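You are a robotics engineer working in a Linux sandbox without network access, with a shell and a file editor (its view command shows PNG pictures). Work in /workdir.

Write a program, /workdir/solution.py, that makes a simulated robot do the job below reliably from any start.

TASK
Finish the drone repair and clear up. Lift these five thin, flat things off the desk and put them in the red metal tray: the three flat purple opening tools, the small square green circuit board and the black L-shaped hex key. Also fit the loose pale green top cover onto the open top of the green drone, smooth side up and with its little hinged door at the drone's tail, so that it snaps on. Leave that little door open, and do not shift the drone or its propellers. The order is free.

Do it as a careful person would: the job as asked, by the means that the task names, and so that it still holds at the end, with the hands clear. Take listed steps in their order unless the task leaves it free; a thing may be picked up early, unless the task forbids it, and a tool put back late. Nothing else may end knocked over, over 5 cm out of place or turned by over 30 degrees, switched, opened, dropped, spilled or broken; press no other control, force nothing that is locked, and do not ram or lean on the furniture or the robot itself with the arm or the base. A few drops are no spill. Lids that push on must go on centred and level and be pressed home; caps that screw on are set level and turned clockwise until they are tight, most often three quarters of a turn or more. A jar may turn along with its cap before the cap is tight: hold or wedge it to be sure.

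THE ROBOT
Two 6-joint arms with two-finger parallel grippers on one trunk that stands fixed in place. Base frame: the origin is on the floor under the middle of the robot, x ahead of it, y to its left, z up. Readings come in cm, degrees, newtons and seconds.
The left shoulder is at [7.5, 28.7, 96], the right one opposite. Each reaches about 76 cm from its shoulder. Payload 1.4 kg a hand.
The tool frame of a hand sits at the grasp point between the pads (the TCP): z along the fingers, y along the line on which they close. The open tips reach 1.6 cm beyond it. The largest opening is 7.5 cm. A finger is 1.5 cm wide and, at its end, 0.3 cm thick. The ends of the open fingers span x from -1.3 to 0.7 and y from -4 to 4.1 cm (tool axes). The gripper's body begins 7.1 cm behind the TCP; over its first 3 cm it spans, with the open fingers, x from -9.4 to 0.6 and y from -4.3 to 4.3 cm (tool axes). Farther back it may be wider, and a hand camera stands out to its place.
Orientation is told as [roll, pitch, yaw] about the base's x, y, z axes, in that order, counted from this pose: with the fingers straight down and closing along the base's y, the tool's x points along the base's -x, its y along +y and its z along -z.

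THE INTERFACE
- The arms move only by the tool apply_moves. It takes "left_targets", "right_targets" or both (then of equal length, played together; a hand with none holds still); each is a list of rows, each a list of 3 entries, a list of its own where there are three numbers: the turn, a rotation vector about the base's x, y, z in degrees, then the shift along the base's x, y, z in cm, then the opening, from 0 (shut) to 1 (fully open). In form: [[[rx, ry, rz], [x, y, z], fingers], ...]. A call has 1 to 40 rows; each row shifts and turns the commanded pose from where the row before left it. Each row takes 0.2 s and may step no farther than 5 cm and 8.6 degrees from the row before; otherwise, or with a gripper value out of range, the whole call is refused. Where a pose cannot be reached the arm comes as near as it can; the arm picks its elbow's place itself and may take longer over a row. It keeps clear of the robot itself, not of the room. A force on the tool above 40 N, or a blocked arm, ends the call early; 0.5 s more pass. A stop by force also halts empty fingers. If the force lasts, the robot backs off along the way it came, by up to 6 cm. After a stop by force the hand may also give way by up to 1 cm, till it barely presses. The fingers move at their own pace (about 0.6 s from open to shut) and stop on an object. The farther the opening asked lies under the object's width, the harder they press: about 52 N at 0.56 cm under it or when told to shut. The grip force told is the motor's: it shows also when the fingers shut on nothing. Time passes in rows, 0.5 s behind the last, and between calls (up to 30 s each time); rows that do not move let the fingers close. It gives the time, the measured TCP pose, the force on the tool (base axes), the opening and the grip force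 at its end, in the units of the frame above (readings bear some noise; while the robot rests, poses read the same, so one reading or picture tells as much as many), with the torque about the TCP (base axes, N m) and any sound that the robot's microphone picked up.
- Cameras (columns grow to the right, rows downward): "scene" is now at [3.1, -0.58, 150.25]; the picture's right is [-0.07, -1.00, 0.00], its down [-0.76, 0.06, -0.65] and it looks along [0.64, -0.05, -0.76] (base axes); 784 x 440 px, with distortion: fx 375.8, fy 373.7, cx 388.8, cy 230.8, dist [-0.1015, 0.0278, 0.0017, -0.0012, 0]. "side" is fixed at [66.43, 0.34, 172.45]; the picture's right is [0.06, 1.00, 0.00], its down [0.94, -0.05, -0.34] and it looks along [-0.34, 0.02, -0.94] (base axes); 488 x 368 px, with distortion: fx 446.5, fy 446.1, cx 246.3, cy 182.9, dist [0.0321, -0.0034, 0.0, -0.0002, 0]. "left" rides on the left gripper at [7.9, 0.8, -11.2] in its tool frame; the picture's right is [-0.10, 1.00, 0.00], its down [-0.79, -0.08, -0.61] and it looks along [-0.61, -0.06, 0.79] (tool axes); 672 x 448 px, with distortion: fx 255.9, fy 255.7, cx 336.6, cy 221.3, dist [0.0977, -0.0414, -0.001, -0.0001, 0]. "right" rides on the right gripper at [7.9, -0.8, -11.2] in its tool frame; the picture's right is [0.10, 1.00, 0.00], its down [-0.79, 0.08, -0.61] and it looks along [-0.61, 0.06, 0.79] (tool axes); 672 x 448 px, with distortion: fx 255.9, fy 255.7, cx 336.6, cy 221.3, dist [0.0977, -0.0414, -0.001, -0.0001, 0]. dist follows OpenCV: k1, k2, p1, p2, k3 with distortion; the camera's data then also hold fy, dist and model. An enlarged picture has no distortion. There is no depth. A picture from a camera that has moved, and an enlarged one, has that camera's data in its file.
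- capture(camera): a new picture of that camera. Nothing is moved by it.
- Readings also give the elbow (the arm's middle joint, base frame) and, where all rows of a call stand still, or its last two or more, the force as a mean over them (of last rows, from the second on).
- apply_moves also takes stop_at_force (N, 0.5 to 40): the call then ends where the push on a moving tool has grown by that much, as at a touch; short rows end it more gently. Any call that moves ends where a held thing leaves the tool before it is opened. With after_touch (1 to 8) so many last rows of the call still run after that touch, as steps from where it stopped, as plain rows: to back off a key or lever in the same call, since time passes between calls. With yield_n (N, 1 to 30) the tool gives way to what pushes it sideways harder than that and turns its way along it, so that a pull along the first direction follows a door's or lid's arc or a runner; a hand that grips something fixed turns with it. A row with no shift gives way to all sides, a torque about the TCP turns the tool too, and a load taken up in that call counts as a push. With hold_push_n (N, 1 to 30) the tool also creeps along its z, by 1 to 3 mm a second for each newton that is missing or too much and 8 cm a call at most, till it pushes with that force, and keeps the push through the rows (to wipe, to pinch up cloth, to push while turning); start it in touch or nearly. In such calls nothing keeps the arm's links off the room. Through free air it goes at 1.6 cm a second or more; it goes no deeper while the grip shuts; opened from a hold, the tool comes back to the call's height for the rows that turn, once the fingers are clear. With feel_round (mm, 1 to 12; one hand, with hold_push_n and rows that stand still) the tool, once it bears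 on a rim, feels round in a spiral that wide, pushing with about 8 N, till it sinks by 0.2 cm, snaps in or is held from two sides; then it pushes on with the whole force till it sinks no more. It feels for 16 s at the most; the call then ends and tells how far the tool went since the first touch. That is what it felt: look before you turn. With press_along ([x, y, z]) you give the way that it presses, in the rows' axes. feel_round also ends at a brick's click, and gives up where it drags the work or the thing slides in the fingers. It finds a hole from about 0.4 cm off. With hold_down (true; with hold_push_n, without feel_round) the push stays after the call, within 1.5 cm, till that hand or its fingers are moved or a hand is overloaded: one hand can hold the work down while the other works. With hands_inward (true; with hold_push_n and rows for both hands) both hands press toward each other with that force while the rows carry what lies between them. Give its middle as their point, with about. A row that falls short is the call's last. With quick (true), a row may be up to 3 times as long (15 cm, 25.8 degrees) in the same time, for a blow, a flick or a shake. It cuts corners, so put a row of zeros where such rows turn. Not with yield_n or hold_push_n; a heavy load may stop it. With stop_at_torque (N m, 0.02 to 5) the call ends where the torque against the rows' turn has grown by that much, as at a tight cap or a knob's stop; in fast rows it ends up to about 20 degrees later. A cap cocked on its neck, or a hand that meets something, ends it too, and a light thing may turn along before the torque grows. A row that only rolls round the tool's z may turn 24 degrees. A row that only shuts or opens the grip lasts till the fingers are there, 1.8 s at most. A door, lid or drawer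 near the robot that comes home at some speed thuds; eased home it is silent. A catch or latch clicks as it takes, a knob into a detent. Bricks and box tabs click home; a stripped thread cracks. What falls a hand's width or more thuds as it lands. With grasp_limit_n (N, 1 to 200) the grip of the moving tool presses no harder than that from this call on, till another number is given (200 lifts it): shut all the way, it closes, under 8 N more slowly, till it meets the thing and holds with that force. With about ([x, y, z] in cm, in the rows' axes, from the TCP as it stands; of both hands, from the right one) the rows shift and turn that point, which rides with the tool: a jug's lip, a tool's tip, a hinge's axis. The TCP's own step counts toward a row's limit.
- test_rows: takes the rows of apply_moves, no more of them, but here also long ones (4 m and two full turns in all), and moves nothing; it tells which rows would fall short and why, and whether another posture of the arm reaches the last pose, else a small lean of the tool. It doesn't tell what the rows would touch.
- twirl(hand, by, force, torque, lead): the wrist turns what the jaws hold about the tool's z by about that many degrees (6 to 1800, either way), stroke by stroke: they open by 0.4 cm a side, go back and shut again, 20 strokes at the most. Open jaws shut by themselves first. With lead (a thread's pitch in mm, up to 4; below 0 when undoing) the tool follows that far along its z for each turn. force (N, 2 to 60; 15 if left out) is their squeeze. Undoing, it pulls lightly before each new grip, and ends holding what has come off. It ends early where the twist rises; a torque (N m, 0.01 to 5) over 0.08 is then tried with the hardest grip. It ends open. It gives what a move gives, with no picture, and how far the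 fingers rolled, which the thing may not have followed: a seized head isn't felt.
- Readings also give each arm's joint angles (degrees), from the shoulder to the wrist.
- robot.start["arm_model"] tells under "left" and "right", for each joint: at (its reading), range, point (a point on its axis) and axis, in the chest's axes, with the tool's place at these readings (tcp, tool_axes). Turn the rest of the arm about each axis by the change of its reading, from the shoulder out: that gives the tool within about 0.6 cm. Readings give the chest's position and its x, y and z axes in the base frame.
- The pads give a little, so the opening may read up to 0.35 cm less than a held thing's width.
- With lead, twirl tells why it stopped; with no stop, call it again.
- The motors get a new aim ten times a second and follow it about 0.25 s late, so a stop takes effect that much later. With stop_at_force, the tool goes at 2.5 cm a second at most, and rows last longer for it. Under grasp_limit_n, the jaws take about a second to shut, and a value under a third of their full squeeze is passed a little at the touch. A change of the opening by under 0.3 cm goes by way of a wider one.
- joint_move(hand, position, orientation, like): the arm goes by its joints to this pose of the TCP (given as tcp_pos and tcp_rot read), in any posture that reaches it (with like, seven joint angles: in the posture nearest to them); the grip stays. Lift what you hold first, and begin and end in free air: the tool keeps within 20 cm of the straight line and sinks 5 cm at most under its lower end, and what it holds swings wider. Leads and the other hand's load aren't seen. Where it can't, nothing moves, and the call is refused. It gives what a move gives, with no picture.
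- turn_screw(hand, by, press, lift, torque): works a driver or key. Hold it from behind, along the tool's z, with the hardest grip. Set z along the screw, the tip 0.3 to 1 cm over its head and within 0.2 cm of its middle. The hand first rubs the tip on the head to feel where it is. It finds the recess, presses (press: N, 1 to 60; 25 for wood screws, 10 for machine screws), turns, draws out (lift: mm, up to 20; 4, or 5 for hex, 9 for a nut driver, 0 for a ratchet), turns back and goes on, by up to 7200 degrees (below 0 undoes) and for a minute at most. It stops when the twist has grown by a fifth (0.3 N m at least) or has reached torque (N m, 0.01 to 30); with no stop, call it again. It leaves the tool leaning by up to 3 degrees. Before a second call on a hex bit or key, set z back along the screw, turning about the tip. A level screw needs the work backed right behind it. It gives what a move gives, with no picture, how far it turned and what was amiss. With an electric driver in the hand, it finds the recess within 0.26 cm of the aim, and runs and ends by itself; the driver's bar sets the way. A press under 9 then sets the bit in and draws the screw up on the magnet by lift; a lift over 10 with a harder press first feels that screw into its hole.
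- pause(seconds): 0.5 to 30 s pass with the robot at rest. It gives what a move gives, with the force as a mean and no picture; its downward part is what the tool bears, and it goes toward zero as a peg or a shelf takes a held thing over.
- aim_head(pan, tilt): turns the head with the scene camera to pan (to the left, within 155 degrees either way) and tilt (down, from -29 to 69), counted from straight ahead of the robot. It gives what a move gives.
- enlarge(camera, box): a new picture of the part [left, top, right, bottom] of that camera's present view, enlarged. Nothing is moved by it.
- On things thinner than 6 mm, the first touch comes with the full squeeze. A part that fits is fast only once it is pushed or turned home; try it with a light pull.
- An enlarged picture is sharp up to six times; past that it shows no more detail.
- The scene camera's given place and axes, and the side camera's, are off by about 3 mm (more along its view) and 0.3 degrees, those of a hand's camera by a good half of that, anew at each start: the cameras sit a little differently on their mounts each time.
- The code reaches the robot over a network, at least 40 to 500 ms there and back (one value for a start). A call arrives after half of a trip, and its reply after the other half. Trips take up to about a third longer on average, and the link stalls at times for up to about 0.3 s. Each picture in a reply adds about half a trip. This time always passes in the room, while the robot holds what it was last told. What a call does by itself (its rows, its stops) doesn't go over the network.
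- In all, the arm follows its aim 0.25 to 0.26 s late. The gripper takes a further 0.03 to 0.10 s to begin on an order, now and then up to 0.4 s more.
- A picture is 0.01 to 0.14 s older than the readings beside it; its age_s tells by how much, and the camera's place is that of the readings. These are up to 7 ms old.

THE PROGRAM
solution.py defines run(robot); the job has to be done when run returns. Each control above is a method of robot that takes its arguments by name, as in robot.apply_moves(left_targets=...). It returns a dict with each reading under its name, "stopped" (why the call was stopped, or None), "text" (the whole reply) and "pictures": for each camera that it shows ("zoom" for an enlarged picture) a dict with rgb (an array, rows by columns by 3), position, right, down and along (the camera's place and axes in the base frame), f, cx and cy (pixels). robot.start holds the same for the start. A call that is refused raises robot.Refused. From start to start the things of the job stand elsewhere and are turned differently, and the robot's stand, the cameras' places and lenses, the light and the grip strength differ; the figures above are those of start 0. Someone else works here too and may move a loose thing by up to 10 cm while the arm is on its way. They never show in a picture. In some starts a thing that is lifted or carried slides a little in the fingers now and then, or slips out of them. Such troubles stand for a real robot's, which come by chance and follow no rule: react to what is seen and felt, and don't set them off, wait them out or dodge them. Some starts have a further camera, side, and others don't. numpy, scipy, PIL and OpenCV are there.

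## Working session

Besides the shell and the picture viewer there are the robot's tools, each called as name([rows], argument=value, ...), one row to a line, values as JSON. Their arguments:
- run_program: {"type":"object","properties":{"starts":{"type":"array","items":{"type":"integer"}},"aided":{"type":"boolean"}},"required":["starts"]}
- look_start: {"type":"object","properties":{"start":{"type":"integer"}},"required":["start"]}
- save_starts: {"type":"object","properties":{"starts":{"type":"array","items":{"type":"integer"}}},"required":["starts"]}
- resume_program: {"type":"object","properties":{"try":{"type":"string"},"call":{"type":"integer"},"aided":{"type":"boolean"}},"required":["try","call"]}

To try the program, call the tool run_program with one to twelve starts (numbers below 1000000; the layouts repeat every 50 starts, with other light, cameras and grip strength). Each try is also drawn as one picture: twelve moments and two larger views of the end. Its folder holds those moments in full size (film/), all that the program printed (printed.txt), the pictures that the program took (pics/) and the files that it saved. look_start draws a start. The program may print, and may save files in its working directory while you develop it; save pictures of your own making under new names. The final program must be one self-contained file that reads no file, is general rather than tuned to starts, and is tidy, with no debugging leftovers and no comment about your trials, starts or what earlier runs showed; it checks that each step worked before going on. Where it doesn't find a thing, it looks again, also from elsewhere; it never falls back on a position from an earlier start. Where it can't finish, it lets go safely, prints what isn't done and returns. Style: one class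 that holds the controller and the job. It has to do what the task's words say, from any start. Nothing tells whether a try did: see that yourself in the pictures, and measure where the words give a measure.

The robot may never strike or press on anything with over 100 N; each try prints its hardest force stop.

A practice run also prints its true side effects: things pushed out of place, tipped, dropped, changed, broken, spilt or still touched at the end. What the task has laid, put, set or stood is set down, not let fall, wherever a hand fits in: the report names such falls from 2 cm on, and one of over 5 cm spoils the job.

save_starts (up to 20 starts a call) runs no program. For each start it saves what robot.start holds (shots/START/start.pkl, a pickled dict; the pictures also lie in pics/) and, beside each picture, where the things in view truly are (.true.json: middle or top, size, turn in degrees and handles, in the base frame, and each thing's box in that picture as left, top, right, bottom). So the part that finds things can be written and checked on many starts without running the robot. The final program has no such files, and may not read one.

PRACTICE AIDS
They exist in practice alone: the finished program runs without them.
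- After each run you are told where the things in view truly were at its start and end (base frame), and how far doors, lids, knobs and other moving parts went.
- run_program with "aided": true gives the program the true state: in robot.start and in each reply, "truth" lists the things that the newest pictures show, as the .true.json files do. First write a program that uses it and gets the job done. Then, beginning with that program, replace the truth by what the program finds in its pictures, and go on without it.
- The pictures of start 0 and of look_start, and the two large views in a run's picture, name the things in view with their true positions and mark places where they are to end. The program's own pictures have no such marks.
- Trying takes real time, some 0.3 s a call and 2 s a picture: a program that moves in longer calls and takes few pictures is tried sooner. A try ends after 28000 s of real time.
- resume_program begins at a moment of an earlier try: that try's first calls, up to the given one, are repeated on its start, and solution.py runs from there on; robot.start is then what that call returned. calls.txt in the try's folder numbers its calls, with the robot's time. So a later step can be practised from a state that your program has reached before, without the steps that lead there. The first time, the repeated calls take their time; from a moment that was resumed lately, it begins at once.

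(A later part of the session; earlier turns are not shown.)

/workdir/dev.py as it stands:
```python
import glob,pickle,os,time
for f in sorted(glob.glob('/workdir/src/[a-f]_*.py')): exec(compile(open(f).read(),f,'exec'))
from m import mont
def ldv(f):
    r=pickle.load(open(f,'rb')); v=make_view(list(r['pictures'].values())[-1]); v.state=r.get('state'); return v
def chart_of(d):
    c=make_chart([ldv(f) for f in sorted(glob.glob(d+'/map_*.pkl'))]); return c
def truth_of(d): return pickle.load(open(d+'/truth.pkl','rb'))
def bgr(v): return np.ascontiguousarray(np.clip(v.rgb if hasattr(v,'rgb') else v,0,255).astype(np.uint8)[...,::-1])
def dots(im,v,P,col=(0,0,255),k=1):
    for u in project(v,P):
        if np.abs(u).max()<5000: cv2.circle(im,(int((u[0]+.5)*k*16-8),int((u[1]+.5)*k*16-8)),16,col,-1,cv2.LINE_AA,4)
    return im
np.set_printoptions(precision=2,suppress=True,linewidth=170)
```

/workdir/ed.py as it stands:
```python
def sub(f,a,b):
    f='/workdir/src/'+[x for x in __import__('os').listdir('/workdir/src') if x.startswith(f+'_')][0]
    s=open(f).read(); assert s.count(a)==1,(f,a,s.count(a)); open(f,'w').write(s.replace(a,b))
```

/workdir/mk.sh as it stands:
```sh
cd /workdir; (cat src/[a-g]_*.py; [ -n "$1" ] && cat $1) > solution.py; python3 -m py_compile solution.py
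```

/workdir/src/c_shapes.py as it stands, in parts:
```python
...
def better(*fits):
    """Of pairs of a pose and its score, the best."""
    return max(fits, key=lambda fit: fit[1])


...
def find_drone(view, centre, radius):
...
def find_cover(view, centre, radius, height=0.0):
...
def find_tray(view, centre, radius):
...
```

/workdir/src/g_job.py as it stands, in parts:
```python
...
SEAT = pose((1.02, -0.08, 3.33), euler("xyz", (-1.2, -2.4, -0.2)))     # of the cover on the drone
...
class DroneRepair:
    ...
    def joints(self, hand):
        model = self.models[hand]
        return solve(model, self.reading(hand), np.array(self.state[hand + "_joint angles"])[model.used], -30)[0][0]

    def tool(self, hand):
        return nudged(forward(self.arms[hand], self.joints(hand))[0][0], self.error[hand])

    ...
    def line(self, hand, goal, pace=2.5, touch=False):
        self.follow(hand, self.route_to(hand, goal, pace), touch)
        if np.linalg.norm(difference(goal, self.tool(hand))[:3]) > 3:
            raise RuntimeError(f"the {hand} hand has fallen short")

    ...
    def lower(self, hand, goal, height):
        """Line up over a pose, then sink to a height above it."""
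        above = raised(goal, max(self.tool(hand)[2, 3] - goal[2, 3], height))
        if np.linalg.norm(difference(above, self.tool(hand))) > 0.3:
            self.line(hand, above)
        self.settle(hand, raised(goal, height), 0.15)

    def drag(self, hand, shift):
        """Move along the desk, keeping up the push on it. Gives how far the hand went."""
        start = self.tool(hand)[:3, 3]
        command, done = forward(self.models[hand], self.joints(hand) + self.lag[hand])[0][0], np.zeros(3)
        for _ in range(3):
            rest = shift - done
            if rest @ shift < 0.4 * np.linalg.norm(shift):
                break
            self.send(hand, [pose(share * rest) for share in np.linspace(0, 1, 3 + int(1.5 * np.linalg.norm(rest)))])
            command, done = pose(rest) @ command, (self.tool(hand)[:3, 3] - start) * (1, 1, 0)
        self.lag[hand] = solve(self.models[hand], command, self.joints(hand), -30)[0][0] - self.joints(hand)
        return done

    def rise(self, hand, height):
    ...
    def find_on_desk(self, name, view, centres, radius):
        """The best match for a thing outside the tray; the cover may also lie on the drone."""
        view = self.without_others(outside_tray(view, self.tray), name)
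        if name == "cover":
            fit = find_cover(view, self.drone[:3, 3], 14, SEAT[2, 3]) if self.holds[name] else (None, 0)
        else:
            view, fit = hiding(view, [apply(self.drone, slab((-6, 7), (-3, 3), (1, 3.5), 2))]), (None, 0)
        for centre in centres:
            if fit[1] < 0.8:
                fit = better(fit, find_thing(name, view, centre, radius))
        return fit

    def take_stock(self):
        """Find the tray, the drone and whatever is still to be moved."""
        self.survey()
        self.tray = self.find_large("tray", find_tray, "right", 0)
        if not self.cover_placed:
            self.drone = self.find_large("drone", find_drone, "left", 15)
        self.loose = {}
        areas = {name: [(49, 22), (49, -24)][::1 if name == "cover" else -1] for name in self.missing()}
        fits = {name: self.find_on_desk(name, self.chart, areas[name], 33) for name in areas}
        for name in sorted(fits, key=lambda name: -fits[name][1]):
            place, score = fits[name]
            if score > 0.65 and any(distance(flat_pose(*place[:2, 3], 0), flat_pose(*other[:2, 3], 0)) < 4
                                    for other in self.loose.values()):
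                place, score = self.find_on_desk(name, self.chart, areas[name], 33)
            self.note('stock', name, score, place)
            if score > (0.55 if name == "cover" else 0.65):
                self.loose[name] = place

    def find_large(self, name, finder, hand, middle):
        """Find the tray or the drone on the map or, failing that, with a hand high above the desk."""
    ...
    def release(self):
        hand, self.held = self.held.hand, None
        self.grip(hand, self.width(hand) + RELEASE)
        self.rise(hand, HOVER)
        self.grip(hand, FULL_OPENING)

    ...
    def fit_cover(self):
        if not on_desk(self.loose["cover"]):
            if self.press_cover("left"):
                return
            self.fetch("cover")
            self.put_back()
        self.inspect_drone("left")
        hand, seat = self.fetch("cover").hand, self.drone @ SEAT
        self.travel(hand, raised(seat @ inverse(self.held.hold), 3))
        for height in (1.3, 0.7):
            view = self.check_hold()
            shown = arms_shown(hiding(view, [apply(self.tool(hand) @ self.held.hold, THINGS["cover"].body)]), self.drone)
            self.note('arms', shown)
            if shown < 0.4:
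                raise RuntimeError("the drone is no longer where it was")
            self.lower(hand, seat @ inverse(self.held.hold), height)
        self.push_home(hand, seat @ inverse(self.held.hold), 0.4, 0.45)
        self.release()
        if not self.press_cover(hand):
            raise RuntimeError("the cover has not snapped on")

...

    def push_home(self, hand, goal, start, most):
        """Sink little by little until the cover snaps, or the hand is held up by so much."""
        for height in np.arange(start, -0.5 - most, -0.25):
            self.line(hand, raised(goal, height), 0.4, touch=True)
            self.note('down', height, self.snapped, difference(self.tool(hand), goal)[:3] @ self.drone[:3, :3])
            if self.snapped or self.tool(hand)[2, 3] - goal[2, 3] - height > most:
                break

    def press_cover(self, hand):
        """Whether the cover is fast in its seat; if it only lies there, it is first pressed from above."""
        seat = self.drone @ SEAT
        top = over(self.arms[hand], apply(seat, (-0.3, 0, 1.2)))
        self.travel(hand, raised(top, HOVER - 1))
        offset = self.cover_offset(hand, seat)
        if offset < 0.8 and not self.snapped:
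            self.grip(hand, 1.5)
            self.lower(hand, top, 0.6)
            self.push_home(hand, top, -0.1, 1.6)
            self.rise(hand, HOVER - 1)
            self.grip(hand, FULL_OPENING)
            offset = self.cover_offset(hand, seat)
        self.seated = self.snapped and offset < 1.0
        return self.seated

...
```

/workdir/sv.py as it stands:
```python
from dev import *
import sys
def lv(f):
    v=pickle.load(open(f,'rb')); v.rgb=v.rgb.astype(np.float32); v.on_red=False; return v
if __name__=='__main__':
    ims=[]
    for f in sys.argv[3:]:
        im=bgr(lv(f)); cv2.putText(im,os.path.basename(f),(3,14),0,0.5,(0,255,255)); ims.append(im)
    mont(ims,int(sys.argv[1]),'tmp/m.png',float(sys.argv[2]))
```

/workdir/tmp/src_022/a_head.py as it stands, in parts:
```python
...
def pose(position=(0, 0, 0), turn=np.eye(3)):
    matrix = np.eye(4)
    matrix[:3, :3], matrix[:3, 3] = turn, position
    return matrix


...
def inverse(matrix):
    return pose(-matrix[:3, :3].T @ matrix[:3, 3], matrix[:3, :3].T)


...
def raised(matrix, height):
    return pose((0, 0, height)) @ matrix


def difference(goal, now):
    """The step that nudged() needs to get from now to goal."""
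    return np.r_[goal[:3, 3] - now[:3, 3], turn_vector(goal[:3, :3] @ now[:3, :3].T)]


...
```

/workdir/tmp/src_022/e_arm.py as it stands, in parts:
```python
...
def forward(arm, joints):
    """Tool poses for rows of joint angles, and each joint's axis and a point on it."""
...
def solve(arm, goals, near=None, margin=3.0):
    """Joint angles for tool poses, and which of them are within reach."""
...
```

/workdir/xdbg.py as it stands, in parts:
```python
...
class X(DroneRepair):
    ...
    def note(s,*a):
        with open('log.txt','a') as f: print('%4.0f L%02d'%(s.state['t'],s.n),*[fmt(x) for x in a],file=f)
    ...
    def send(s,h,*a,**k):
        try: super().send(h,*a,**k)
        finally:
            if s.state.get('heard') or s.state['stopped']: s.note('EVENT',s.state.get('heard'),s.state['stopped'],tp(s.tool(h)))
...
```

```bash
cd /workdir && grep -h "stock drone" runs/02[123]*/log.txt | awk '{print $5}' | sort -n | tr '\n' ' '; python3 - <<'E'
from ed import sub
sub('g','''        if not self.cover_placed:
            self.drone = self.find_large("drone", find_drone, "left", 15)
''','''        if self.holds["cover"]:                                # by now it may hide the drone's rim
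            self.drone = better((self.drone, 0.55), find_drone(self.chart, (47, 15), 32))[0]
        else:
            self.drone = self.find_large("drone", find_drone, "left", 15)
''')
sub('g','''            fit = find_cover(view, self.drone[:3, 3], 14, SEAT[2, 3]) if self.holds[name] else (None, 0)
''','''            place, score = find_cover(view, self.drone[:3, 3], 14, SEAT[2, 3]) if self.holds[name] else (None, 0)
            fit = place, 1.3 * score                           # its edge shows less against the drone
''')
sub('g','''    def drag(self, hand, shift):
        """Move along the desk, keeping up the push on it. Gives how far the hand went."""
        start = self.tool(hand)[:3, 3]
        command, done = forward(self.models[hand], self.joints(hand) + self.lag[hand])[0][0], np.zeros(3)
        for _ in range(3):
            rest = shift - done
            if rest @ shift < 0.4 * np.linalg.norm(shift):
                break
            self.send(hand, [pose(share * rest) for share in np.linspace(0, 1, 3 + int(1.5 * np.linalg.norm(rest)))])
            command, done = pose(rest) @ command, (self.tool(hand)[:3, 3] - start) * (1, 1, 0)
        self.lag[hand] = solve(self.models[hand], command, self.joints(hand), -30)[0][0] - self.joints(hand)
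        return done
''','''    def shove(self, hand, shift):
        """Shift the command itself, for a hand that bears on something and does not follow freely."""
        command = pose(shift) @ forward(self.models[hand], self.joints(hand) + self.lag[hand])[0][0]
        self.send(hand, [pose(share * shift) for share in np.linspace(0, 1, 3 + int(1.5 * np.linalg.norm(shift)))])
        self.lag[hand] = solve(self.models[hand], command, self.joints(hand), -30)[0][0] - self.joints(hand)

    def drag(self, hand, shift):
        """Move along the desk, keeping up the push on it. Gives how far the hand went."""
        start, done = self.tool(hand)[:3, 3], np.zeros(3)
        for _ in range(3):
            if (shift - done) @ shift > 0.4 * np.linalg.norm(shift):
                self.shove(hand, shift - done)
                done = (self.tool(hand)[:3, 3] - start) * (1, 1, 0)
        return done
''')
sub('g','''        self.push_home(hand, seat @ inverse(self.held.hold), 0.4, 0.45)
        self.release()
''','''        self.line(hand, raised(seat @ inverse(self.held.hold), 0.3), 0.4, touch=True)
        if self.tool(hand)[2, 2] < -0.95:                      # slanting fingers would shove the drone along
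            self.push_home(hand, 0.8)
        self.release()
''')
sub('g','''    def push_home(self, hand, goal, start, most):
        """Sink little by little until the cover snaps, or the hand is held up by so much."""
        for height in np.arange(start, -0.5 - most, -0.25):
            self.line(hand, raised(goal, height), 0.4, touch=True)
            self.note('down', height, self.snapped, difference(self.tool(hand), goal)[:3] @ self.drone[:3, :3])
            if self.snapped or self.tool(hand)[2, 3] - goal[2, 3] - height > most:
                break
''','''    def push_home(self, hand, depth):
        """Push down little by little until the cover snaps, by so much at the most."""
        start = self.tool(hand)
        for _ in range(round(depth / 0.2)):
            if not self.snapped:
                self.shove(hand, np.array([0, 0, -0.2]))
                self.note('down', self.snapped, difference(self.tool(hand), start)[:3] @ self.drone[:3, :3])
''')
sub('g','''            self.lower(hand, top, 0.6)
            self.push_home(hand, top, -0.1, 1.6)
''','''            self.lower(hand, top, 0.5)
            self.push_home(hand, 2.4)
''')
E
cat > t33.py <<'E'
from sv import *
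for n in (16,):
    c=lv(f'tmp/chart{n}.v'); c.hidden=np.zeros(c.rgb.shape[:2],np.uint8) if c.hidden is None else c.hidden
    print(find_tray(c,(47,0),32))
E
python3 t33.py; sh mk.sh xdbg.py; python3 -c "import solution"
```

```text
0.03 0.04 0.04 0.05 0.06 0.08 0.11 0.11 0.14 0.14 0.15 0.15 0.15 0.16 0.16 0.17 0.17 0.17 0.18 0.18 0.19 0.19 0.21 0.23 0.23 0.24 0.24 0.30 0.81 0.95 0.95 0.96 0.96 0.97 0.97 0.97 0.97 0.98 0.99 0.99 0.99 0.99 0.99 0.99 0.99 0.99 0.99 0.99 0.99 0.99 0.99 0.99 0.99 1.00 1.00 1.00 1.00 1.00 1.00 1.00 1.00 1.00 1.00 (array([[-1.  , -0.  , -0.01, 41.57],
       [ 0.  , -1.  , -0.  , -2.83],
       [-0.01, -0.  ,  1.  , 75.02],
       [ 0.  ,  0.  ,  0.  ,  1.  ]]), np.float64(0.9662162162162162))
```

run_program(starts=[3,5,7,9,12,16,17,19])

```text
start 3: the program ran to its end; ended at 406 s after 218 calls; force stops 0; side effects: none; picture: runs/025_start3/film.png
truly, at the start (base frame, cm): hex key middle [35.1, -22.3, 75.2], turned 62.0 degrees; red battery tray top [41.5, -2.8, 75.2], turned 90.0 degrees; wide opening wedge middle [38.7, -11.0, 75.2], turned 90.0 degrees; pry tool middle [45.9, -13.9, 75.2], turned -85.0 degrees; steel case opener middle [48.7, -24.5, 75.2], turned -115.0 degrees; spare motor board middle [45.6, -31.7, 75.1], turned -141.0 degrees; camera drone middle [42.0, 10.8, 77.1], turned -106.0 degrees; rear right second propeller blade middle [30.6, 1.0, 78.2], turned to -0.2 degrees (shut 0.0, open 360.0); rear right motor middle [31.7, 4.1, 77.5], turned to 0.5 degrees (shut 0.0, open 360.0); rear right first propeller blade middle [34.3, 3.6, 78.1], turned to 4.3 degrees (shut 0.0, open 360.0); rear right drone arm middle [33.4, 5.8, 76.6], turned to 0.0 degrees (shut 0.0, open 100.0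); chipped propeller blade middle [34.0, 19.4, 78.0], turned to -0.0 degrees (shut 0.0, open 360.0); rear left first propeller blade middle [36.0, 19.1, 77.9], turned to 0.2 degrees (shut 0.0, open 360.0); front right motor middle [44.1, 1.4, 79.7], turned to 0.1 degrees (shut 0.0, open 360.0); front right second propeller blade middle [43.8, -1.7, 80.3], turned to -0.3 degrees (shut 0.0, open 360.0); front right drone arm middle [43.9, 2.9, 78.3], turned to 0.0 degrees (shut 0.0, open 100.0)
truly, at the end (base frame, cm): hex key middle [40.9, -2.2, 75.4], turned -63.0 degrees; red battery tray top [41.5, -2.8, 75.2], turned 90.0 degrees; wide opening wedge middle [40.3, -2.5, 75.8], turned -141.0 degrees; pry tool middle [38.6, -3.2, 76.1], turned -35.0 degrees; steel case opener middle [39.4, -2.6, 76.6], turned 3.0 degrees; spare motor board middle [39.1, -2.7, 76.9], turned -91.0 degrees; camera drone middle [42.0, 10.8, 77.1], turned -106.0 degrees; chipped propeller blade middle [34.0, 19.3, 78.0], turned to -0.1 degrees (shut 0.0, open 360.0); rear left first propeller blade middle [36.0, 19.0, 77.9], turned to 0.2 degrees (shut 0.0, open 360.0); rear left drone arm middle [36.6, 19.5, 76.5], turned to 0.0 degrees (shut 0.0, open 100.0); battery door middle [36.1, 12.6, 79.5], turned to 0.1 degrees (shut 75.0, open 0.0); front left first propeller blade middle [46.6, 17.1, 80.0], turned to 0.0 degrees (shut 0.0, open 360.0); screw of the front left first propeller blade middle [48.6, 19.0, 80.1], turned -109.0 degrees; front left second propeller blade middle [46.3, 16.2, 80.2], turned to 0.2 degrees (shut 0.0, open 360.0); front left motor middle [48.3, 18.6, 79.5], turned to -0.0 degrees (shut 0.0, open 360.0); screw of the front left second propeller blade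 middle [48.5, 18.0, 80.2], turned -109.0 degrees
truly, parts that move: rear right second propeller blade turns from 0 (shut) to 360 (open) degrees: -0.2 at the start, -0.2 to -0.2 on the way, -0.2 at the end; rear right motor turns from 0 (shut) to 360 (open) degrees: 0.5 at the start, 0.5 to 0.5 on the way, 0.5 at the end; rear right first propeller blade turns from 0 (shut) to 360 (open) degrees: 4.3 at the start, 4.3 to 4.3 on the way, 4.3 at the end; rear right drone arm turns from 0 (shut) to 100 (open) degrees: 0 at the start, 0 to 0 on the way, -0 at the end; chipped propeller blade turns from 0 (shut) to 360 (open) degrees: -0 at the start, -0.1 to -0 on the way, -0.1 at the end; rear left first propeller blade turns from 0 (shut) to 360 (open) degrees: 0.2 at the start, 0.2 to 0.2 on the way, 0.2 at the end; front right motor turns from 0 (shut) to 360 (open) degrees: 0.1 at the start, 0.1 to 0.1 on the way, 0.1 at the end; front right second propeller blade turns from 0 (shut) to 360 (open) degrees: -0.3 at the start, -0.3 to -0.3 on the way, -0.3 at the end
Done: the five things are in the tray and the cover is on the drone.
snapped True t 405.9 cpu 121

start 5: the program ran to its end; ended at 402 s after 220 calls; force stops 0; side effects: none; picture: runs/025_start5/film.png
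truly, at the start (base frame, cm): hex key middle [39.6, -20.1, 75.2], turned 5.0 degrees; red battery tray top [48.9, -2.3, 75.2], turned -129.0 degrees; wide opening wedge middle [44.6, -13.1, 75.2], turned 83.0 degrees; pry tool middle [50.5, -23.7, 75.2], turned -137.0 degrees; steel case opener middle [56.2, -15.6, 75.2], turned -165.0 degrees; spare motor board middle [56.6, -32.3, 75.1], turned -74.0 degrees; camera drone middle [44.1, 14.6, 77.0], turned -11.0 degrees; rear left motor middle [33.7, 7.6, 77.4], turned to 0.0 degrees (shut 0.0, open 360.0); chipped propeller blade middle [36.2, 6.0, 78.1], turned to -0.0 degrees (shut 0.0, open 360.0); rear left first propeller blade middle [36.4, 7.9, 78.0], turned to 0.0 degrees (shut 0.0, open 360.0); rear left drone arm middle [35.8, 8.5, 76.5], turned to 0.0 degrees (shut 0.0, open 100.0); front left first propeller blade middle [37.4, 18.7, 80.0], turned to 0.0 degrees (shut 0.0, open 360.0); front left second propeller blade middle [38.4, 18.5, 80.2], turned to 0.0 degrees (shut 0.0, open 360.0); front left motor middle [35.9, 20.3, 79.5], turned to -0.0 degrees (shut 0.0, open 360.0); front left drone arm middle [37.1, 19.6, 78.1], turned to 0.0 degrees (shut 0.0, open 100.0); drone camera middle [44.8, 21.0, 77.1], turned to 0.0 degrees (shut 0.0, open -85.0)
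truly, at the end (base frame, cm): hex key middle [49.3, -2.6, 75.4], turned 151.0 degrees; red battery tray top [48.9, -2.3, 75.2], turned -129.0 degrees; wide opening wedge middle [48.4, -4.7, 75.3], turned -148.0 degrees; pry tool middle [48.3, -2.5, 75.7], turned 46.0 degrees; steel case opener middle [46.4, -1.2, 76.3], turned 145.0 degrees; spare motor board middle [49.7, -1.5, 75.9], turned -37.0 degrees; camera drone middle [44.1, 14.7, 77.0], turned -11.0 degrees; screw of the front left first propeller blade middle [35.5, 20.6, 80.1], turned -15.0 degrees; screw of the front left second propeller blade middle [36.5, 20.7, 80.3], turned -15.0 degrees; front left motor middle [35.9, 20.4, 79.5], turned to 0.0 degrees (shut 0.0, open 360.0); front left first propeller blade middle [37.5, 18.8, 80.0], turned to 0.0 degrees (shut 0.0, open 360.0); front left drone arm middle [37.2, 19.7, 78.1], turned to 0.0 degrees (shut 0.0, open 100.0); front left second propeller blade middle [38.4, 18.5, 80.2], turned to 0.0 degrees (shut 0.0, open 360.0); drone camera middle [44.8, 21.2, 77.1], turned to 0.0 degrees (shut 0.0, open -85.0); drone top cover middle [43.9, 15.6, 79.0], turned -11.0 degrees
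truly, parts that move: rear left motor turns from 0 (shut) to 360 (open) degrees: 0 at the start, 0 to 0 on the way, 0 at the end; chipped propeller blade turns from 0 (shut) to 360 (open) degrees: -0 at the start, -0 to -0 on the way, -0 at the end; rear left first propeller blade turns from 0 (shut) to 360 (open) degrees: 0 at the start, 0 to 0 on the way, 0 at the end; rear left drone arm turns from 0 (shut) to 100 (open) degrees: 0 at the start, 0 to 0 on the way, 0 at the end; front left first propeller blade turns from 0 (shut) to 360 (open) degrees: 0 at the start, 0 to 0 on the way, 0 at the end; front left second propeller blade turns from 0 (shut) to 360 (open) degrees: 0 at the start, 0 to 0 on the way, 0 at the end; front left motor turns from 0 (shut) to 360 (open) degrees: -0 at the start, -0 to -0 on the way, 0 at the end; front left drone arm turns from 0 (shut) to 100 (open) degrees: 0 at the start, 0 to 0 on the way, 0 at the end
Done: the five things are in the tray and the cover is on the drone.
snapped True t 401.7 cpu 107

start 7: the program ran to its end; ended at 640 s after 336 calls; force stops 1, the hardest at 40 N; side effects: battery tin was pushed out of place; picture: runs/025_start7/film.png
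truly, at the start (base frame, cm): hex key middle [39.0, -21.7, 75.2], turned 87.0 degrees; red battery tray top [50.4, -3.1, 75.2], turned 102.0 degrees; wide opening wedge middle [54.5, -14.5, 75.2], turned -56.0 degrees; pry tool middle [54.1, -25.5, 75.2], turned -10.0 degrees; steel case opener middle [46.3, -17.0, 75.2], turned -173.0 degrees; spare motor board middle [48.5, -39.0, 75.1], turned 131.0 degrees; camera drone middle [42.8, 13.1, 77.0], turned 107.0 degrees; front left motor middle [41.7, 3.2, 79.5], turned to -0.0 degrees (shut 0.0, open 360.0); front left second propeller blade middle [42.1, 6.2, 80.2], turned to 0.0 degrees (shut 0.0, open 360.0); front left first propeller blade middle [42.3, 5.3, 80.0], turned to 0.0 degrees (shut 0.0, open 360.0); drone camera middle [36.8, 10.6, 77.1], turned to 0.0 degrees (shut 0.0, open -85.0); front left drone arm middle [41.7, 4.6, 78.1], turned to 0.0 degrees (shut 0.0, open 100.0); front right first propeller blade middle [33.6, 18.5, 80.1], turned to -0.0 degrees (shut 0.0, open 360.0); front right motor middle [35.8, 19.8, 79.5], turned to 0.0 degrees (shut 0.0, open 360.0); front right drone arm middle [36.8, 18.7, 78.1], turned to 0.0 degrees (shut 0.0, open 100.0); front right second propeller blade middle [34.3, 22.6, 80.1], turned to -0.0 degrees (shut 0.0, open 360.0)
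truly, at the end (base frame, cm): hex key middle [49.3, -10.2, 75.4], turned -36.0 degrees; red battery tray top [49.5, -10.7, 75.2], turned 97.0 degrees; wide opening wedge middle [48.3, -10.5, 75.8], turned -11.0 degrees; pry tool middle [50.6, -10.1, 75.6], turned -167.0 degrees; steel case opener middle [49.2, -16.8, 75.2], turned 99.0 degrees; spare motor board middle [51.5, -9.0, 75.3], turned 159.0 degrees; camera drone middle [42.9, 13.3, 77.0], turned 107.0 degrees; front right second propeller blade middle [34.5, 22.9, 80.1], turned to -0.5 degrees (shut 0.0, open 360.0); screw of the front right second propeller blade middle [35.2, 20.4, 80.2], turned 103.0 degrees; screw of the front right first propeller blade middle [36.0, 19.9, 80.2], turned 103.0 degrees; front right first propeller blade middle [33.7, 18.8, 80.1], turned to 0.4 degrees (shut 0.0, open 360.0); front right motor middle [35.9, 20.1, 79.5], turned to -0.4 degrees (shut 0.0, open 360.0); rear right second propeller blade middle [47.0, 27.8, 78.0], turned to -0.6 degrees (shut 0.0, open 360.0); front right drone arm middle [36.9, 18.9, 78.1], turned to 0.0 degrees (shut 0.0, open 100.0); rear right first propeller blade middle [45.2, 23.8, 78.0], turned to -0.0 degrees (shut 0.0, open 360.0); screw of the rear right second propeller blade middle [47.3, 25.1, 78.1], turned 103.0 degrees
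truly, parts that move: front left motor turns from 0 (shut) to 360 (open) degrees: -0 at the start, -0 to -0 on the way, -0 at the end; front left second propeller blade turns from 0 (shut) to 360 (open) degrees: 0 at the start, -0.1 to 0.1 on the way, -0.1 at the end; front left first propeller blade turns from 0 (shut) to 360 (open) degrees: 0 at the start, -0.1 to 0 on the way, -0.1 at the end; drone camera turns from 0 (shut) to -85 (open) degrees: 0 at the start, 0 to 0.1 on the way, 0.1 at the end; front left drone arm turns from 0 (shut) to 100 (open) degrees: 0 at the start, 0 to 0.1 on the way, 0 at the end; front right first propeller blade turns from 0 (shut) to 360 (open) degrees: -0 at the start, -0 to 0.4 on the way, 0.4 at the end; front right motor turns from 0 (shut) to 360 (open) degrees: 0 at the start, -0.4 to 0 on the way, -0.4 at the end; front right drone arm turns from 0 (shut) to 100 (open) degrees: 0 at the start, 0 to 0.1 on the way, 0 at the end
Setback: the right arm stopped in row 2 (right hand): the force on the tool passed its limit at 40 N (the readings are from after the stop); the commanded pose is now the measured one
Setback: the right arm stopped in row 17 (right hand): the held thing left the tool; the commanded pose is now the measured one
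Setback: the tray is no longer where it was
Setback: there is no way to get at the case opener
Setback: there is no way to get at the case opener
Not done: the case opener is not in the tray.
snapped True t 638.4 cpu 261

start 9: the program ran to its end; ended at 419 s after 231 calls; force stops 0; side effects: none; picture: runs/025_start9/film.png
truly, at the start (base frame, cm): hex key middle [48.1, -25.0, 75.2], turned -176.0 degrees; red battery tray top [55.2, -0.5, 75.2], turned 84.0 degrees; wide opening wedge middle [56.7, -11.6, 75.2], turned 68.0 degrees; pry tool middle [43.5, -16.9, 75.2], turned -91.0 degrees; steel case opener middle [58.0, -21.2, 75.2], turned -62.0 degrees; spare motor board middle [47.3, -38.4, 75.1], turned -80.0 degrees; camera drone middle [50.1, 15.1, 77.0], turned -166.0 degrees; front right second propeller blade middle [40.1, 7.2, 80.1], turned to -0.0 degrees (shut 0.0, open 360.0); front right motor middle [42.9, 8.5, 79.5], turned to 0.0 degrees (shut 0.0, open 360.0); front right first propeller blade middle [44.1, 6.2, 80.1], turned to -0.0 degrees (shut 0.0, open 360.0); rear right second propeller blade middle [35.9, 20.0, 78.0], turned to -0.0 degrees (shut 0.0, open 360.0); rear right first propeller blade middle [39.7, 18.0, 78.0], turned to 0.0 degrees (shut 0.0, open 360.0); front right drone arm middle [44.1, 9.4, 78.1], turned to 0.0 degrees (shut 0.0, open 100.0); rear right motor middle [39.1, 20.6, 77.4], turned to 0.0 degrees (shut 0.0, open 360.0); rear right drone arm middle [41.5, 20.0, 76.5], turned to 0.0 degrees (shut 0.0, open 100.0); drone camera middle [52.1, 8.9, 77.1], turned to 0.0 degrees (shut 0.0, open -85.0)
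truly, at the end (base frame, cm): hex key middle [55.6, -0.2, 75.4], turned -166.0 degrees; red battery tray top [55.2, -0.5, 75.2], turned 84.0 degrees; wide opening wedge middle [57.0, -0.1, 75.7], turned 174.0 degrees; pry tool middle [56.3, -2.1, 76.0], turned -94.0 degrees; steel case opener middle [54.7, 0.6, 76.0], turned -73.0 degrees; spare motor board middle [53.7, -0.7, 76.2], turned -90.0 degrees; camera drone middle [50.1, 15.1, 77.0], turned -166.0 degrees; rear right second propeller blade middle [35.8, 19.9, 78.0], turned to -0.8 degrees (shut 0.0, open 360.0); rear right motor middle [39.0, 20.5, 77.4], turned to -0.0 degrees (shut 0.0, open 360.0); rear right first propeller blade middle [39.7, 17.9, 78.0], turned to 0.0 degrees (shut 0.0, open 360.0); rear right drone arm middle [41.4, 19.9, 76.5], turned to 0.0 degrees (shut 0.0, open 100.0); battery door middle [48.6, 21.1, 79.5], turned to 0.1 degrees (shut 75.0, open 0.0); chipped propeller blade middle [53.4, 26.3, 78.1], turned to -0.0 degrees (shut 0.0, open 360.0); rear left first propeller blade middle [54.1, 24.4, 78.0], turned to -0.0 degrees (shut 0.0, open 360.0)
truly, parts that move: front right second propeller blade turns from 0 (shut) to 360 (open) degrees: -0 at the start, -0 to -0 on the way, -0 at the end; front right motor turns from 0 (shut) to 360 (open) degrees: 0 at the start, 0 to 0 on the way, 0 at the end; front right first propeller blade turns from 0 (shut) to 360 (open) degrees: -0 at the start, -0.1 to -0 on the way, -0.1 at the end; rear right second propeller blade turns from 0 (shut) to 360 (open) degrees: -0 at the start, -0.8 to -0 on the way, -0.8 at the end; rear right first propeller blade turns from 0 (shut) to 360 (open) degrees: 0 at the start, 0 to 0 on the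 way, 0 at the end; front right drone arm turns from 0 (shut) to 100 (open) degrees: 0 at the start, 0 to 0.4 on the way, 0 at the end; rear right motor turns from 0 (shut) to 360 (open) degrees: 0 at the start, 0 to 0 on the way, -0 at the end; rear right drone arm turns from 0 (shut) to 100 (open) degrees: 0 at the start, 0 to 0 on the way, 0 at the end
Setback: the right arm stopped in row 9 (right hand): the held thing left the tool; the commanded pose is now the measured one
Done: the five things are in the tray and the cover is on the drone.
snapped True t 418.9 cpu 123

start 12: the program ran to its end; ended at 566 s after 266 calls; force stops 2, the hardest at 40 N; side effects: none; picture: runs/025_start12/film.png
truly, at the start (base frame, cm): hex key middle [42.1, -15.6, 75.2], turned -9.0 degrees; red battery tray top [47.2, 2.9, 75.2], turned -159.0 degrees; wide opening wedge middle [43.7, -6.0, 75.2], turned 90.0 degrees; pry tool middle [57.4, -14.1, 75.2], turned 171.0 degrees; steel case opener middle [53.9, -18.1, 75.2], turned 13.0 degrees; spare motor board middle [53.9, -32.4, 75.1], turned 160.0 degrees; camera drone middle [40.1, 19.2, 77.0], turned -97.0 degrees; rear right first propeller blade middle [33.7, 10.6, 78.0], turned to 0.0 degrees (shut 0.0, open 360.0); rear right second propeller blade middle [30.5, 7.7, 78.0], turned to -0.0 degrees (shut 0.0, open 360.0); rear right motor middle [31.0, 11.0, 77.4], turned to 0.0 degrees (shut 0.0, open 360.0); rear right drone arm middle [32.5, 12.9, 76.5], turned to 0.0 degrees (shut 0.0, open 100.0); front right motor middle [43.7, 10.2, 79.5], turned to 0.0 degrees (shut 0.0, open 360.0); front right second propeller blade middle [43.9, 7.1, 80.1], turned to -0.0 degrees (shut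 0.0, open 360.0); front right drone arm middle [43.3, 11.6, 78.1], turned to 0.0 degrees (shut 0.0, open 100.0); front right first propeller blade middle [46.2, 10.5, 80.1], turned to -0.0 degrees (shut 0.0, open 360.0); chipped propeller blade middle [30.9, 26.4, 78.1], turned to -0.0 degrees (shut 0.0, open 360.0)
truly, at the end (base frame, cm): hex key middle [46.6, 4.1, 75.4], turned 87.0 degrees; red battery tray top [49.4, 5.5, 75.2], turned -147.0 degrees; wide opening wedge middle [50.2, 4.7, 75.3], turned 173.0 degrees; pry tool middle [49.8, 5.6, 76.3], turned -43.0 degrees; steel case opener middle [50.2, 4.1, 75.7], turned -88.0 degrees; spare motor board middle [50.5, 4.1, 76.0], turned 105.0 degrees; camera drone middle [40.2, 19.3, 77.0], turned -97.0 degrees; chipped propeller blade middle [31.0, 26.5, 78.1], turned to 0.0 degrees (shut 0.0, open 360.0); rear left first propeller blade middle [33.0, 26.5, 78.0], turned to -0.1 degrees (shut 0.0, open 360.0); rear left drone arm middle [33.6, 27.1, 76.5], turned to 0.0 degrees (shut 0.0, open 100.0); battery door middle [34.1, 20.1, 79.5], turned to 0.1 degrees (shut 75.0, open 0.0); screw of the front left first propeller blade middle [45.5, 28.3, 80.1], turned -101.0 degrees; front left first propeller blade middle [43.9, 26.2, 80.0], turned to -0.2 degrees (shut 0.0, open 360.0); front left second propeller blade middle [43.6, 25.2, 80.2], turned to -0.2 degrees (shut 0.0, open 360.0); front left motor middle [45.3, 27.8, 79.5], turned to -0.0 degrees (shut 0.0, open 360.0); screw of the front left second propeller blade middle [45.7, 27.3, 80.3], turned -101.0 degrees
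truly, parts that move: rear right first propeller blade turns from 0 (shut) to 360 (open) degrees: 0 at the start, 0 to 0 on the way, 0 at the end; rear right second propeller blade turns from 0 (shut) to 360 (open) degrees: -0 at the start, -0.1 to -0 on the way, -0.1 at the end; rear right motor turns from 0 (shut) to 360 (open) degrees: 0 at the start, 0 to 0 on the way, 0 at the end; rear right drone arm turns from 0 (shut) to 100 (open) degrees: 0 at the start, 0 to 0 on the way, 0 at the end; front right motor turns from 0 (shut) to 360 (open) degrees: 0 at the start, 0 to 0 on the way, 0 at the end; front right second propeller blade turns from 0 (shut) to 360 (open) degrees: -0 at the start, -0.2 to -0 on the way, -0.2 at the end; front right drone arm turns from 0 (shut) to 100 (open) degrees: 0 at the start, 0 to 0.9 on the way, 0.2 at the end; front right first propeller blade turns from 0 (shut) to 360 (open) degrees: -0 at the start, -0 to -0 on the way, 0 at the end
Setback: the tray is no longer where it was
Setback: the right arm stopped in row 32 (right hand): the force on the tool passed its limit at 40 N (the readings are from after the stop); the commanded pose is now the measured one
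Setback: the right hand does not get high enough
Setback: the right arm stopped in row 3 (right hand): the force on the tool passed its limit at 40 N (the readings are from after the stop); the commanded pose is now the measured one
Done: the five things are in the tray and the cover is on the drone.
snapped True t 565.7 cpu 146

start 16: the program ran to its end; ended at 383 s after 206 calls; force stops 0; side effects: none; picture: runs/025_start16/film.png
truly, at the start (base frame, cm): hex key middle [34.0, -18.0, 75.2], turned 90.0 degrees; red battery tray top [41.5, -2.8, 75.2], turned 90.0 degrees; wide opening wedge middle [42.4, -16.8, 75.2], turned 178.0 degrees; pry tool middle [48.6, -14.0, 75.2], turned -28.0 degrees; steel case opener middle [49.7, -22.6, 75.2], turned -49.0 degrees; spare motor board middle [40.5, -35.2, 75.1], turned -78.0 degrees; camera drone middle [40.3, 12.0, 77.0], turned -152.0 degrees; front right second propeller blade middle [32.5, 2.0, 80.1], turned to -0.0 degrees (shut 0.0, open 360.0); front right motor middle [34.9, 4.0, 79.5], turned to 0.0 degrees (shut 0.0, open 360.0); front right first propeller blade middle [36.6, 2.0, 80.1], turned to -0.0 degrees (shut 0.0, open 360.0); rear right first propeller blade middle [29.6, 12.4, 78.0], turned to 0.0 degrees (shut 0.0, open 360.0); rear right second propeller blade middle [25.3, 13.4, 78.0], turned to -0.0 degrees (shut 0.0, open 360.0); front right drone arm middle [35.9, 5.1, 78.1], turned to 0.0 degrees (shut 0.0, open 100.0); rear right motor middle [28.4, 14.8, 77.4], turned to 0.0 degrees (shut 0.0, open 360.0); rear right drone arm middle [30.8, 14.8, 76.5], turned to 0.0 degrees (shut 0.0, open 100.0); drone camera middle [43.8, 6.6, 77.1], turned to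 0.0 degrees (shut 0.0, open -85.0)
truly, at the end (base frame, cm): hex key middle [40.8, -2.5, 75.4], turned 14.0 degrees; red battery tray top [41.5, -2.8, 75.2], turned 90.0 degrees; wide opening wedge middle [44.0, -2.0, 75.7], turned -149.0 degrees; pry tool middle [42.2, -1.7, 75.7], turned -155.0 degrees; steel case opener middle [42.6, -0.8, 76.0], turned -64.0 degrees; spare motor board middle [45.1, -0.2, 76.2], turned -89.0 degrees; camera drone middle [40.3, 12.0, 77.0], turned -152.0 degrees; chipped propeller blade middle [40.9, 23.7, 78.1], turned to -0.1 degrees (shut 0.0, open 360.0); screw of the chipped propeller blade middle [43.5, 24.0, 78.2], turned -156.0 degrees; rear left first propeller blade middle [42.1, 22.1, 78.0], turned to -0.3 degrees (shut 0.0, open 360.0); battery door middle [37.4, 17.5, 79.5], turned to 0.1 degrees (shut 75.0, open 0.0); rear left motor middle [43.9, 24.0, 77.4], turned to -0.1 degrees (shut 0.0, open 360.0); rear right motor middle [28.4, 14.7, 77.4], turned to -0.0 degrees (shut 0.0, open 360.0); screw of the rear left first propeller blade middle [44.5, 23.6, 78.1], turned -156.0 degrees; rear right second propeller blade middle [25.3, 13.3, 78.0], turned to -0.3 degrees (shut 0.0, open 360.0); rear left drone arm middle [42.9, 21.9, 76.5], turned to 0.0 degrees (shut 0.0, open 100.0)
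truly, parts that move: front right second propeller blade turns from 0 (shut) to 360 (open) degrees: -0 at the start, -0 to -0 on the way, -0 at the end; front right motor turns from 0 (shut) to 360 (open) degrees: 0 at the start, 0 to 0 on the way, 0 at the end; front right first propeller blade turns from 0 (shut) to 360 (open) degrees: -0 at the start, -0 to -0 on the way, -0 at the end; rear right first propeller blade turns from 0 (shut) to 360 (open) degrees: 0 at the start, 0 to 0 on the way, 0 at the end; rear right second propeller blade turns from 0 (shut) to 360 (open) degrees: -0 at the start, -0.3 to -0 on the way, -0.3 at the end; front right drone arm turns from 0 (shut) to 100 (open) degrees: 0 at the start, 0 to 0.7 on the way, 0 at the end; rear right motor turns from 0 (shut) to 360 (open) degrees: 0 at the start, 0 to 0 on the way, -0 at the end; rear right drone arm turns from 0 (shut) to 100 (open) degrees: 0 at the start, 0 to 0 on the way, 0 at the end
Done: the five things are in the tray and the cover is on the drone.
snapped True t 382.7 cpu 130

start 17: the program ran to its end; ended at 900 s after 416 calls; force stops 1, the hardest at 40 N; side effects: drone was pushed out of place; battery tin was pushed out of place; picture: runs/025_start17/film.png
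truly, at the start (base frame, cm): hex key middle [39.0, -23.0, 75.2], turned 90.0 degrees; red battery tray top [52.2, -6.9, 75.2], turned 8.0 degrees; wide opening wedge middle [43.7, -16.0, 75.2], turned 90.0 degrees; pry tool middle [55.4, -16.9, 75.2], turned -94.0 degrees; steel case opener middle [41.0, -34.3, 75.2], turned 173.0 degrees; spare motor board middle [49.5, -32.7, 75.1], turned -149.0 degrees; camera drone middle [39.2, 9.5, 77.0], turned -176.0 degrees; front right second propeller blade middle [28.0, 3.4, 80.1], turned to -0.0 degrees (shut 0.0, open 360.0); front right first propeller blade middle [31.8, 1.8, 80.1], turned to -0.0 degrees (shut 0.0, open 360.0); front right motor middle [31.0, 4.2, 79.5], turned to 0.0 degrees (shut 0.0, open 360.0); front right drone arm middle [32.4, 4.9, 78.1], turned to 0.0 degrees (shut 0.0, open 100.0); rear right first propeller blade middle [29.5, 14.1, 78.0], turned to 0.0 degrees (shut 0.0, open 360.0); rear right second propeller blade middle [26.0, 16.7, 78.0], turned to -0.0 degrees (shut 0.0, open 360.0); rear right motor middle [29.3, 16.8, 77.4], turned to 0.0 degrees (shut 0.0, open 360.0); rear right drone arm middle [31.5, 15.8, 76.5], turned to 0.0 degrees (shut 0.0, open 100.0); drone camera middle [40.2, 3.1, 77.1], turned to 0.0 degrees (shut 0.0, open -85.0)
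truly, at the end (base frame, cm): hex key middle [48.0, -5.4, 75.4], turned -41.0 degrees; red battery tray top [48.0, -5.9, 75.2], turned 42.0 degrees; wide opening wedge middle [49.0, -4.2, 75.9], turned -160.0 degrees; pry tool middle [51.0, -5.1, 75.7], turned 15.0 degrees; steel case opener middle [47.3, -5.2, 75.6], turned -128.0 degrees; spare motor board middle [48.2, -5.4, 75.8], turned -41.0 degrees; camera drone middle [50.9, 28.0, 77.0], turned -172.0 degrees; rear right second propeller blade middle [37.2, 34.7, 78.0], turned to -3.8 degrees (shut 0.0, open 360.0); rear right first propeller blade middle [40.7, 32.0, 78.0], turned to -1.4 degrees (shut 0.0, open 360.0); rear right drone arm middle [42.8, 33.8, 76.5], turned to 0.0 degrees (shut 0.0, open 100.0); front right second propeller blade middle [40.2, 21.1, 80.1], turned to -0.9 degrees (shut 0.0, open 360.0); battery door middle [50.9, 37.2, 78.8], turned to 0.1 degrees (shut 75.0, open 0.0); screw of the front right first propeller blade middle [43.4, 22.3, 80.2], turned -173.0 degrees; screw of the front right second propeller blade middle [42.8, 21.5, 80.2], turned -173.0 degrees; front right motor middle [43.1, 22.2, 79.5], turned to 2.4 degrees (shut 0.0, open 360.0); front right drone arm middle [44.4, 23.0, 78.1], turned to 0.0 degrees (shut 0.0, open 100.0)
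truly, parts that move: front right second propeller blade turns from 0 (shut) to 360 (open) degrees: -0 at the start, -0.9 to -0 on the way, -0.9 at the end; front right first propeller blade turns from 0 (shut) to 360 (open) degrees: -0 at the start, -0 to 1.7 on the way, 1.7 at the end; front right motor turns from 0 (shut) to 360 (open) degrees: 0 at the start, 0 to 2.4 on the way, 2.4 at the end; front right drone arm turns from 0 (shut) to 100 (open) degrees: 0 at the start, 0 to 0.1 on the way, 0 at the end; rear right first propeller blade turns from 0 (shut) to 360 (open) degrees: 0 at the start, -1.4 to 0 on the way, -1.4 at the end; rear right second propeller blade turns from 0 (shut) to 360 (open) degrees: -0 at the start, -3.8 to -0 on the way, -3.8 at the end; rear right motor turns from 0 (shut) to 360 (open) degrees: 0 at the start, -3 to 0 on the way, -3 at the end; rear right drone arm turns from 0 (shut) to 100 (open) degrees: 0 at the start, 0 to 0 on the way, 0 at the end
Setback: the right arm stopped in row 4 (right hand): the held thing left the tool; the commanded pose is now the measured one
Setback: the right arm stopped in row 5 (right hand): the held thing left the tool; the commanded pose is now the measured one
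Setback: the cover has not snapped on
Setback: the left hand has fallen short
Setback: the left arm stopped in row 4 (left hand): the force on the tool passed its limit at 40 N (the readings are from after the stop); the commanded pose is now the measured one
Setback: the left hand has fallen short
Setback: the left hand has fallen short
Setback: the cover is nowhere to be seen
Setback: the drone is no longer where it was
Not done: the cover is not on the drone.
snapped False t 894.2 cpu 255

start 19: the program ran to its end; ended at 381 s after 210 calls; force stops 0; side effects: none; picture: runs/025_start19/film.png
truly, at the start (base frame, cm): hex key middle [35.9, -27.7, 75.2], turned -4.0 degrees; red battery tray top [44.5, -3.8, 75.2], turned 13.0 degrees; wide opening wedge middle [36.7, -17.2, 75.2], turned 132.0 degrees; pry tool middle [45.8, -19.2, 75.2], turned 13.0 degrees; steel case opener middle [32.6, -35.5, 75.2], turned 38.0 degrees; spare motor board middle [48.4, -27.2, 75.1], turned -90.0 degrees; camera drone middle [45.5, 11.5, 77.0], turned -94.0 degrees; rear right second propeller blade middle [36.4, -0.5, 78.0], turned to -0.1 degrees (shut 0.0, open 360.0); rear right motor middle [36.8, 2.8, 77.4], turned to 0.3 degrees (shut 0.0, open 360.0); rear right first propeller blade middle [39.5, 2.8, 78.0], turned to 4.8 degrees (shut 0.0, open 360.0); rear right drone arm middle [38.2, 4.8, 76.5], turned to 0.0 degrees (shut 0.0, open 100.0); chipped propeller blade middle [35.9, 18.2, 78.1], turned to -0.0 degrees (shut 0.0, open 360.0); rear left first propeller blade middle [37.9, 18.3, 78.0], turned to 0.0 degrees (shut 0.0, open 360.0); red battery tray middle [44.5, -3.8, 76.7], turned 13.0 degrees; front right motor middle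 [49.5, 2.7, 79.5], turned to 0.0 degrees (shut 0.0, open 360.0); front right second propeller blade middle [49.9, -0.5, 80.1], turned to -0.0 degrees (shut 0.0, open 360.0)
truly, at the end (base frame, cm): hex key middle [44.8, -3.4, 75.4], turned -60.0 degrees; red battery tray top [44.5, -3.8, 75.2], turned 13.0 degrees; wide opening wedge middle [45.9, -4.2, 75.6], turned -136.0 degrees; pry tool middle [42.6, -4.6, 75.4], turned -153.0 degrees; steel case opener middle [45.2, -4.0, 76.0], turned 106.0 degrees; spare motor board middle [43.8, -1.5, 76.0], turned -166.0 degrees; camera drone middle [45.6, 11.5, 77.0], turned -94.0 degrees; chipped propeller blade middle [36.0, 18.2, 78.1], turned to -0.1 degrees (shut 0.0, open 360.0); rear left first propeller blade middle [38.0, 18.3, 78.0], turned to -0.3 degrees (shut 0.0, open 360.0); rear left drone arm middle [38.5, 19.0, 76.5], turned to 0.0 degrees (shut 0.0, open 100.0); battery door middle [39.4, 12.0, 79.5], turned to 0.1 degrees (shut 75.0, open 0.0); screw of the front left first propeller blade middle [50.4, 20.8, 80.1], turned -98.0 degrees; front left first propeller blade middle [48.8, 18.6, 80.0], turned to -0.5 degrees (shut 0.0, open 360.0); front left motor middle [50.2, 20.3, 79.5], turned to -0.2 degrees (shut 0.0, open 360.0); screw of the front left second propeller blade middle [50.5, 19.8, 80.3], turned -98.0 degrees; front left second propeller blade middle [48.6, 17.7, 80.2], turned to -0.4 degrees (shut 0.0, open 360.0)
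truly, parts that move: rear right second propeller blade turns from 0 (shut) to 360 (open) degrees: -0.1 at the start, -0.1 to -0.1 on the way, -0.1 at the end; rear right motor turns from 0 (shut) to 360 (open) degrees: 0.3 at the start, 0.3 to 0.3 on the way, 0.3 at the end; rear right first propeller blade turns from 0 (shut) to 360 (open) degrees: 4.8 at the start, 4.8 to 4.8 on the way, 4.8 at the end; rear right drone arm turns from 0 (shut) to 100 (open) degrees: 0 at the start, 0 to 0 on the way, 0 at the end; chipped propeller blade turns from 0 (shut) to 360 (open) degrees: -0 at the start, -0.1 to -0 on the way, -0.1 at the end; rear left first propeller blade turns from 0 (shut) to 360 (open) degrees: 0 at the start, -0.3 to 0 on the way, -0.3 at the end; front right motor turns from 0 (shut) to 360 (open) degrees: 0 at the start, 0 to 0 on the way, 0 at the end; front right second propeller blade turns from 0 (shut) to 360 (open) degrees: -0 at the start, -0 to -0 on the way, -0 at the end
Done: the five things are in the tray and the cover is on the drone.
snapped True t 381.4 cpu 122
```

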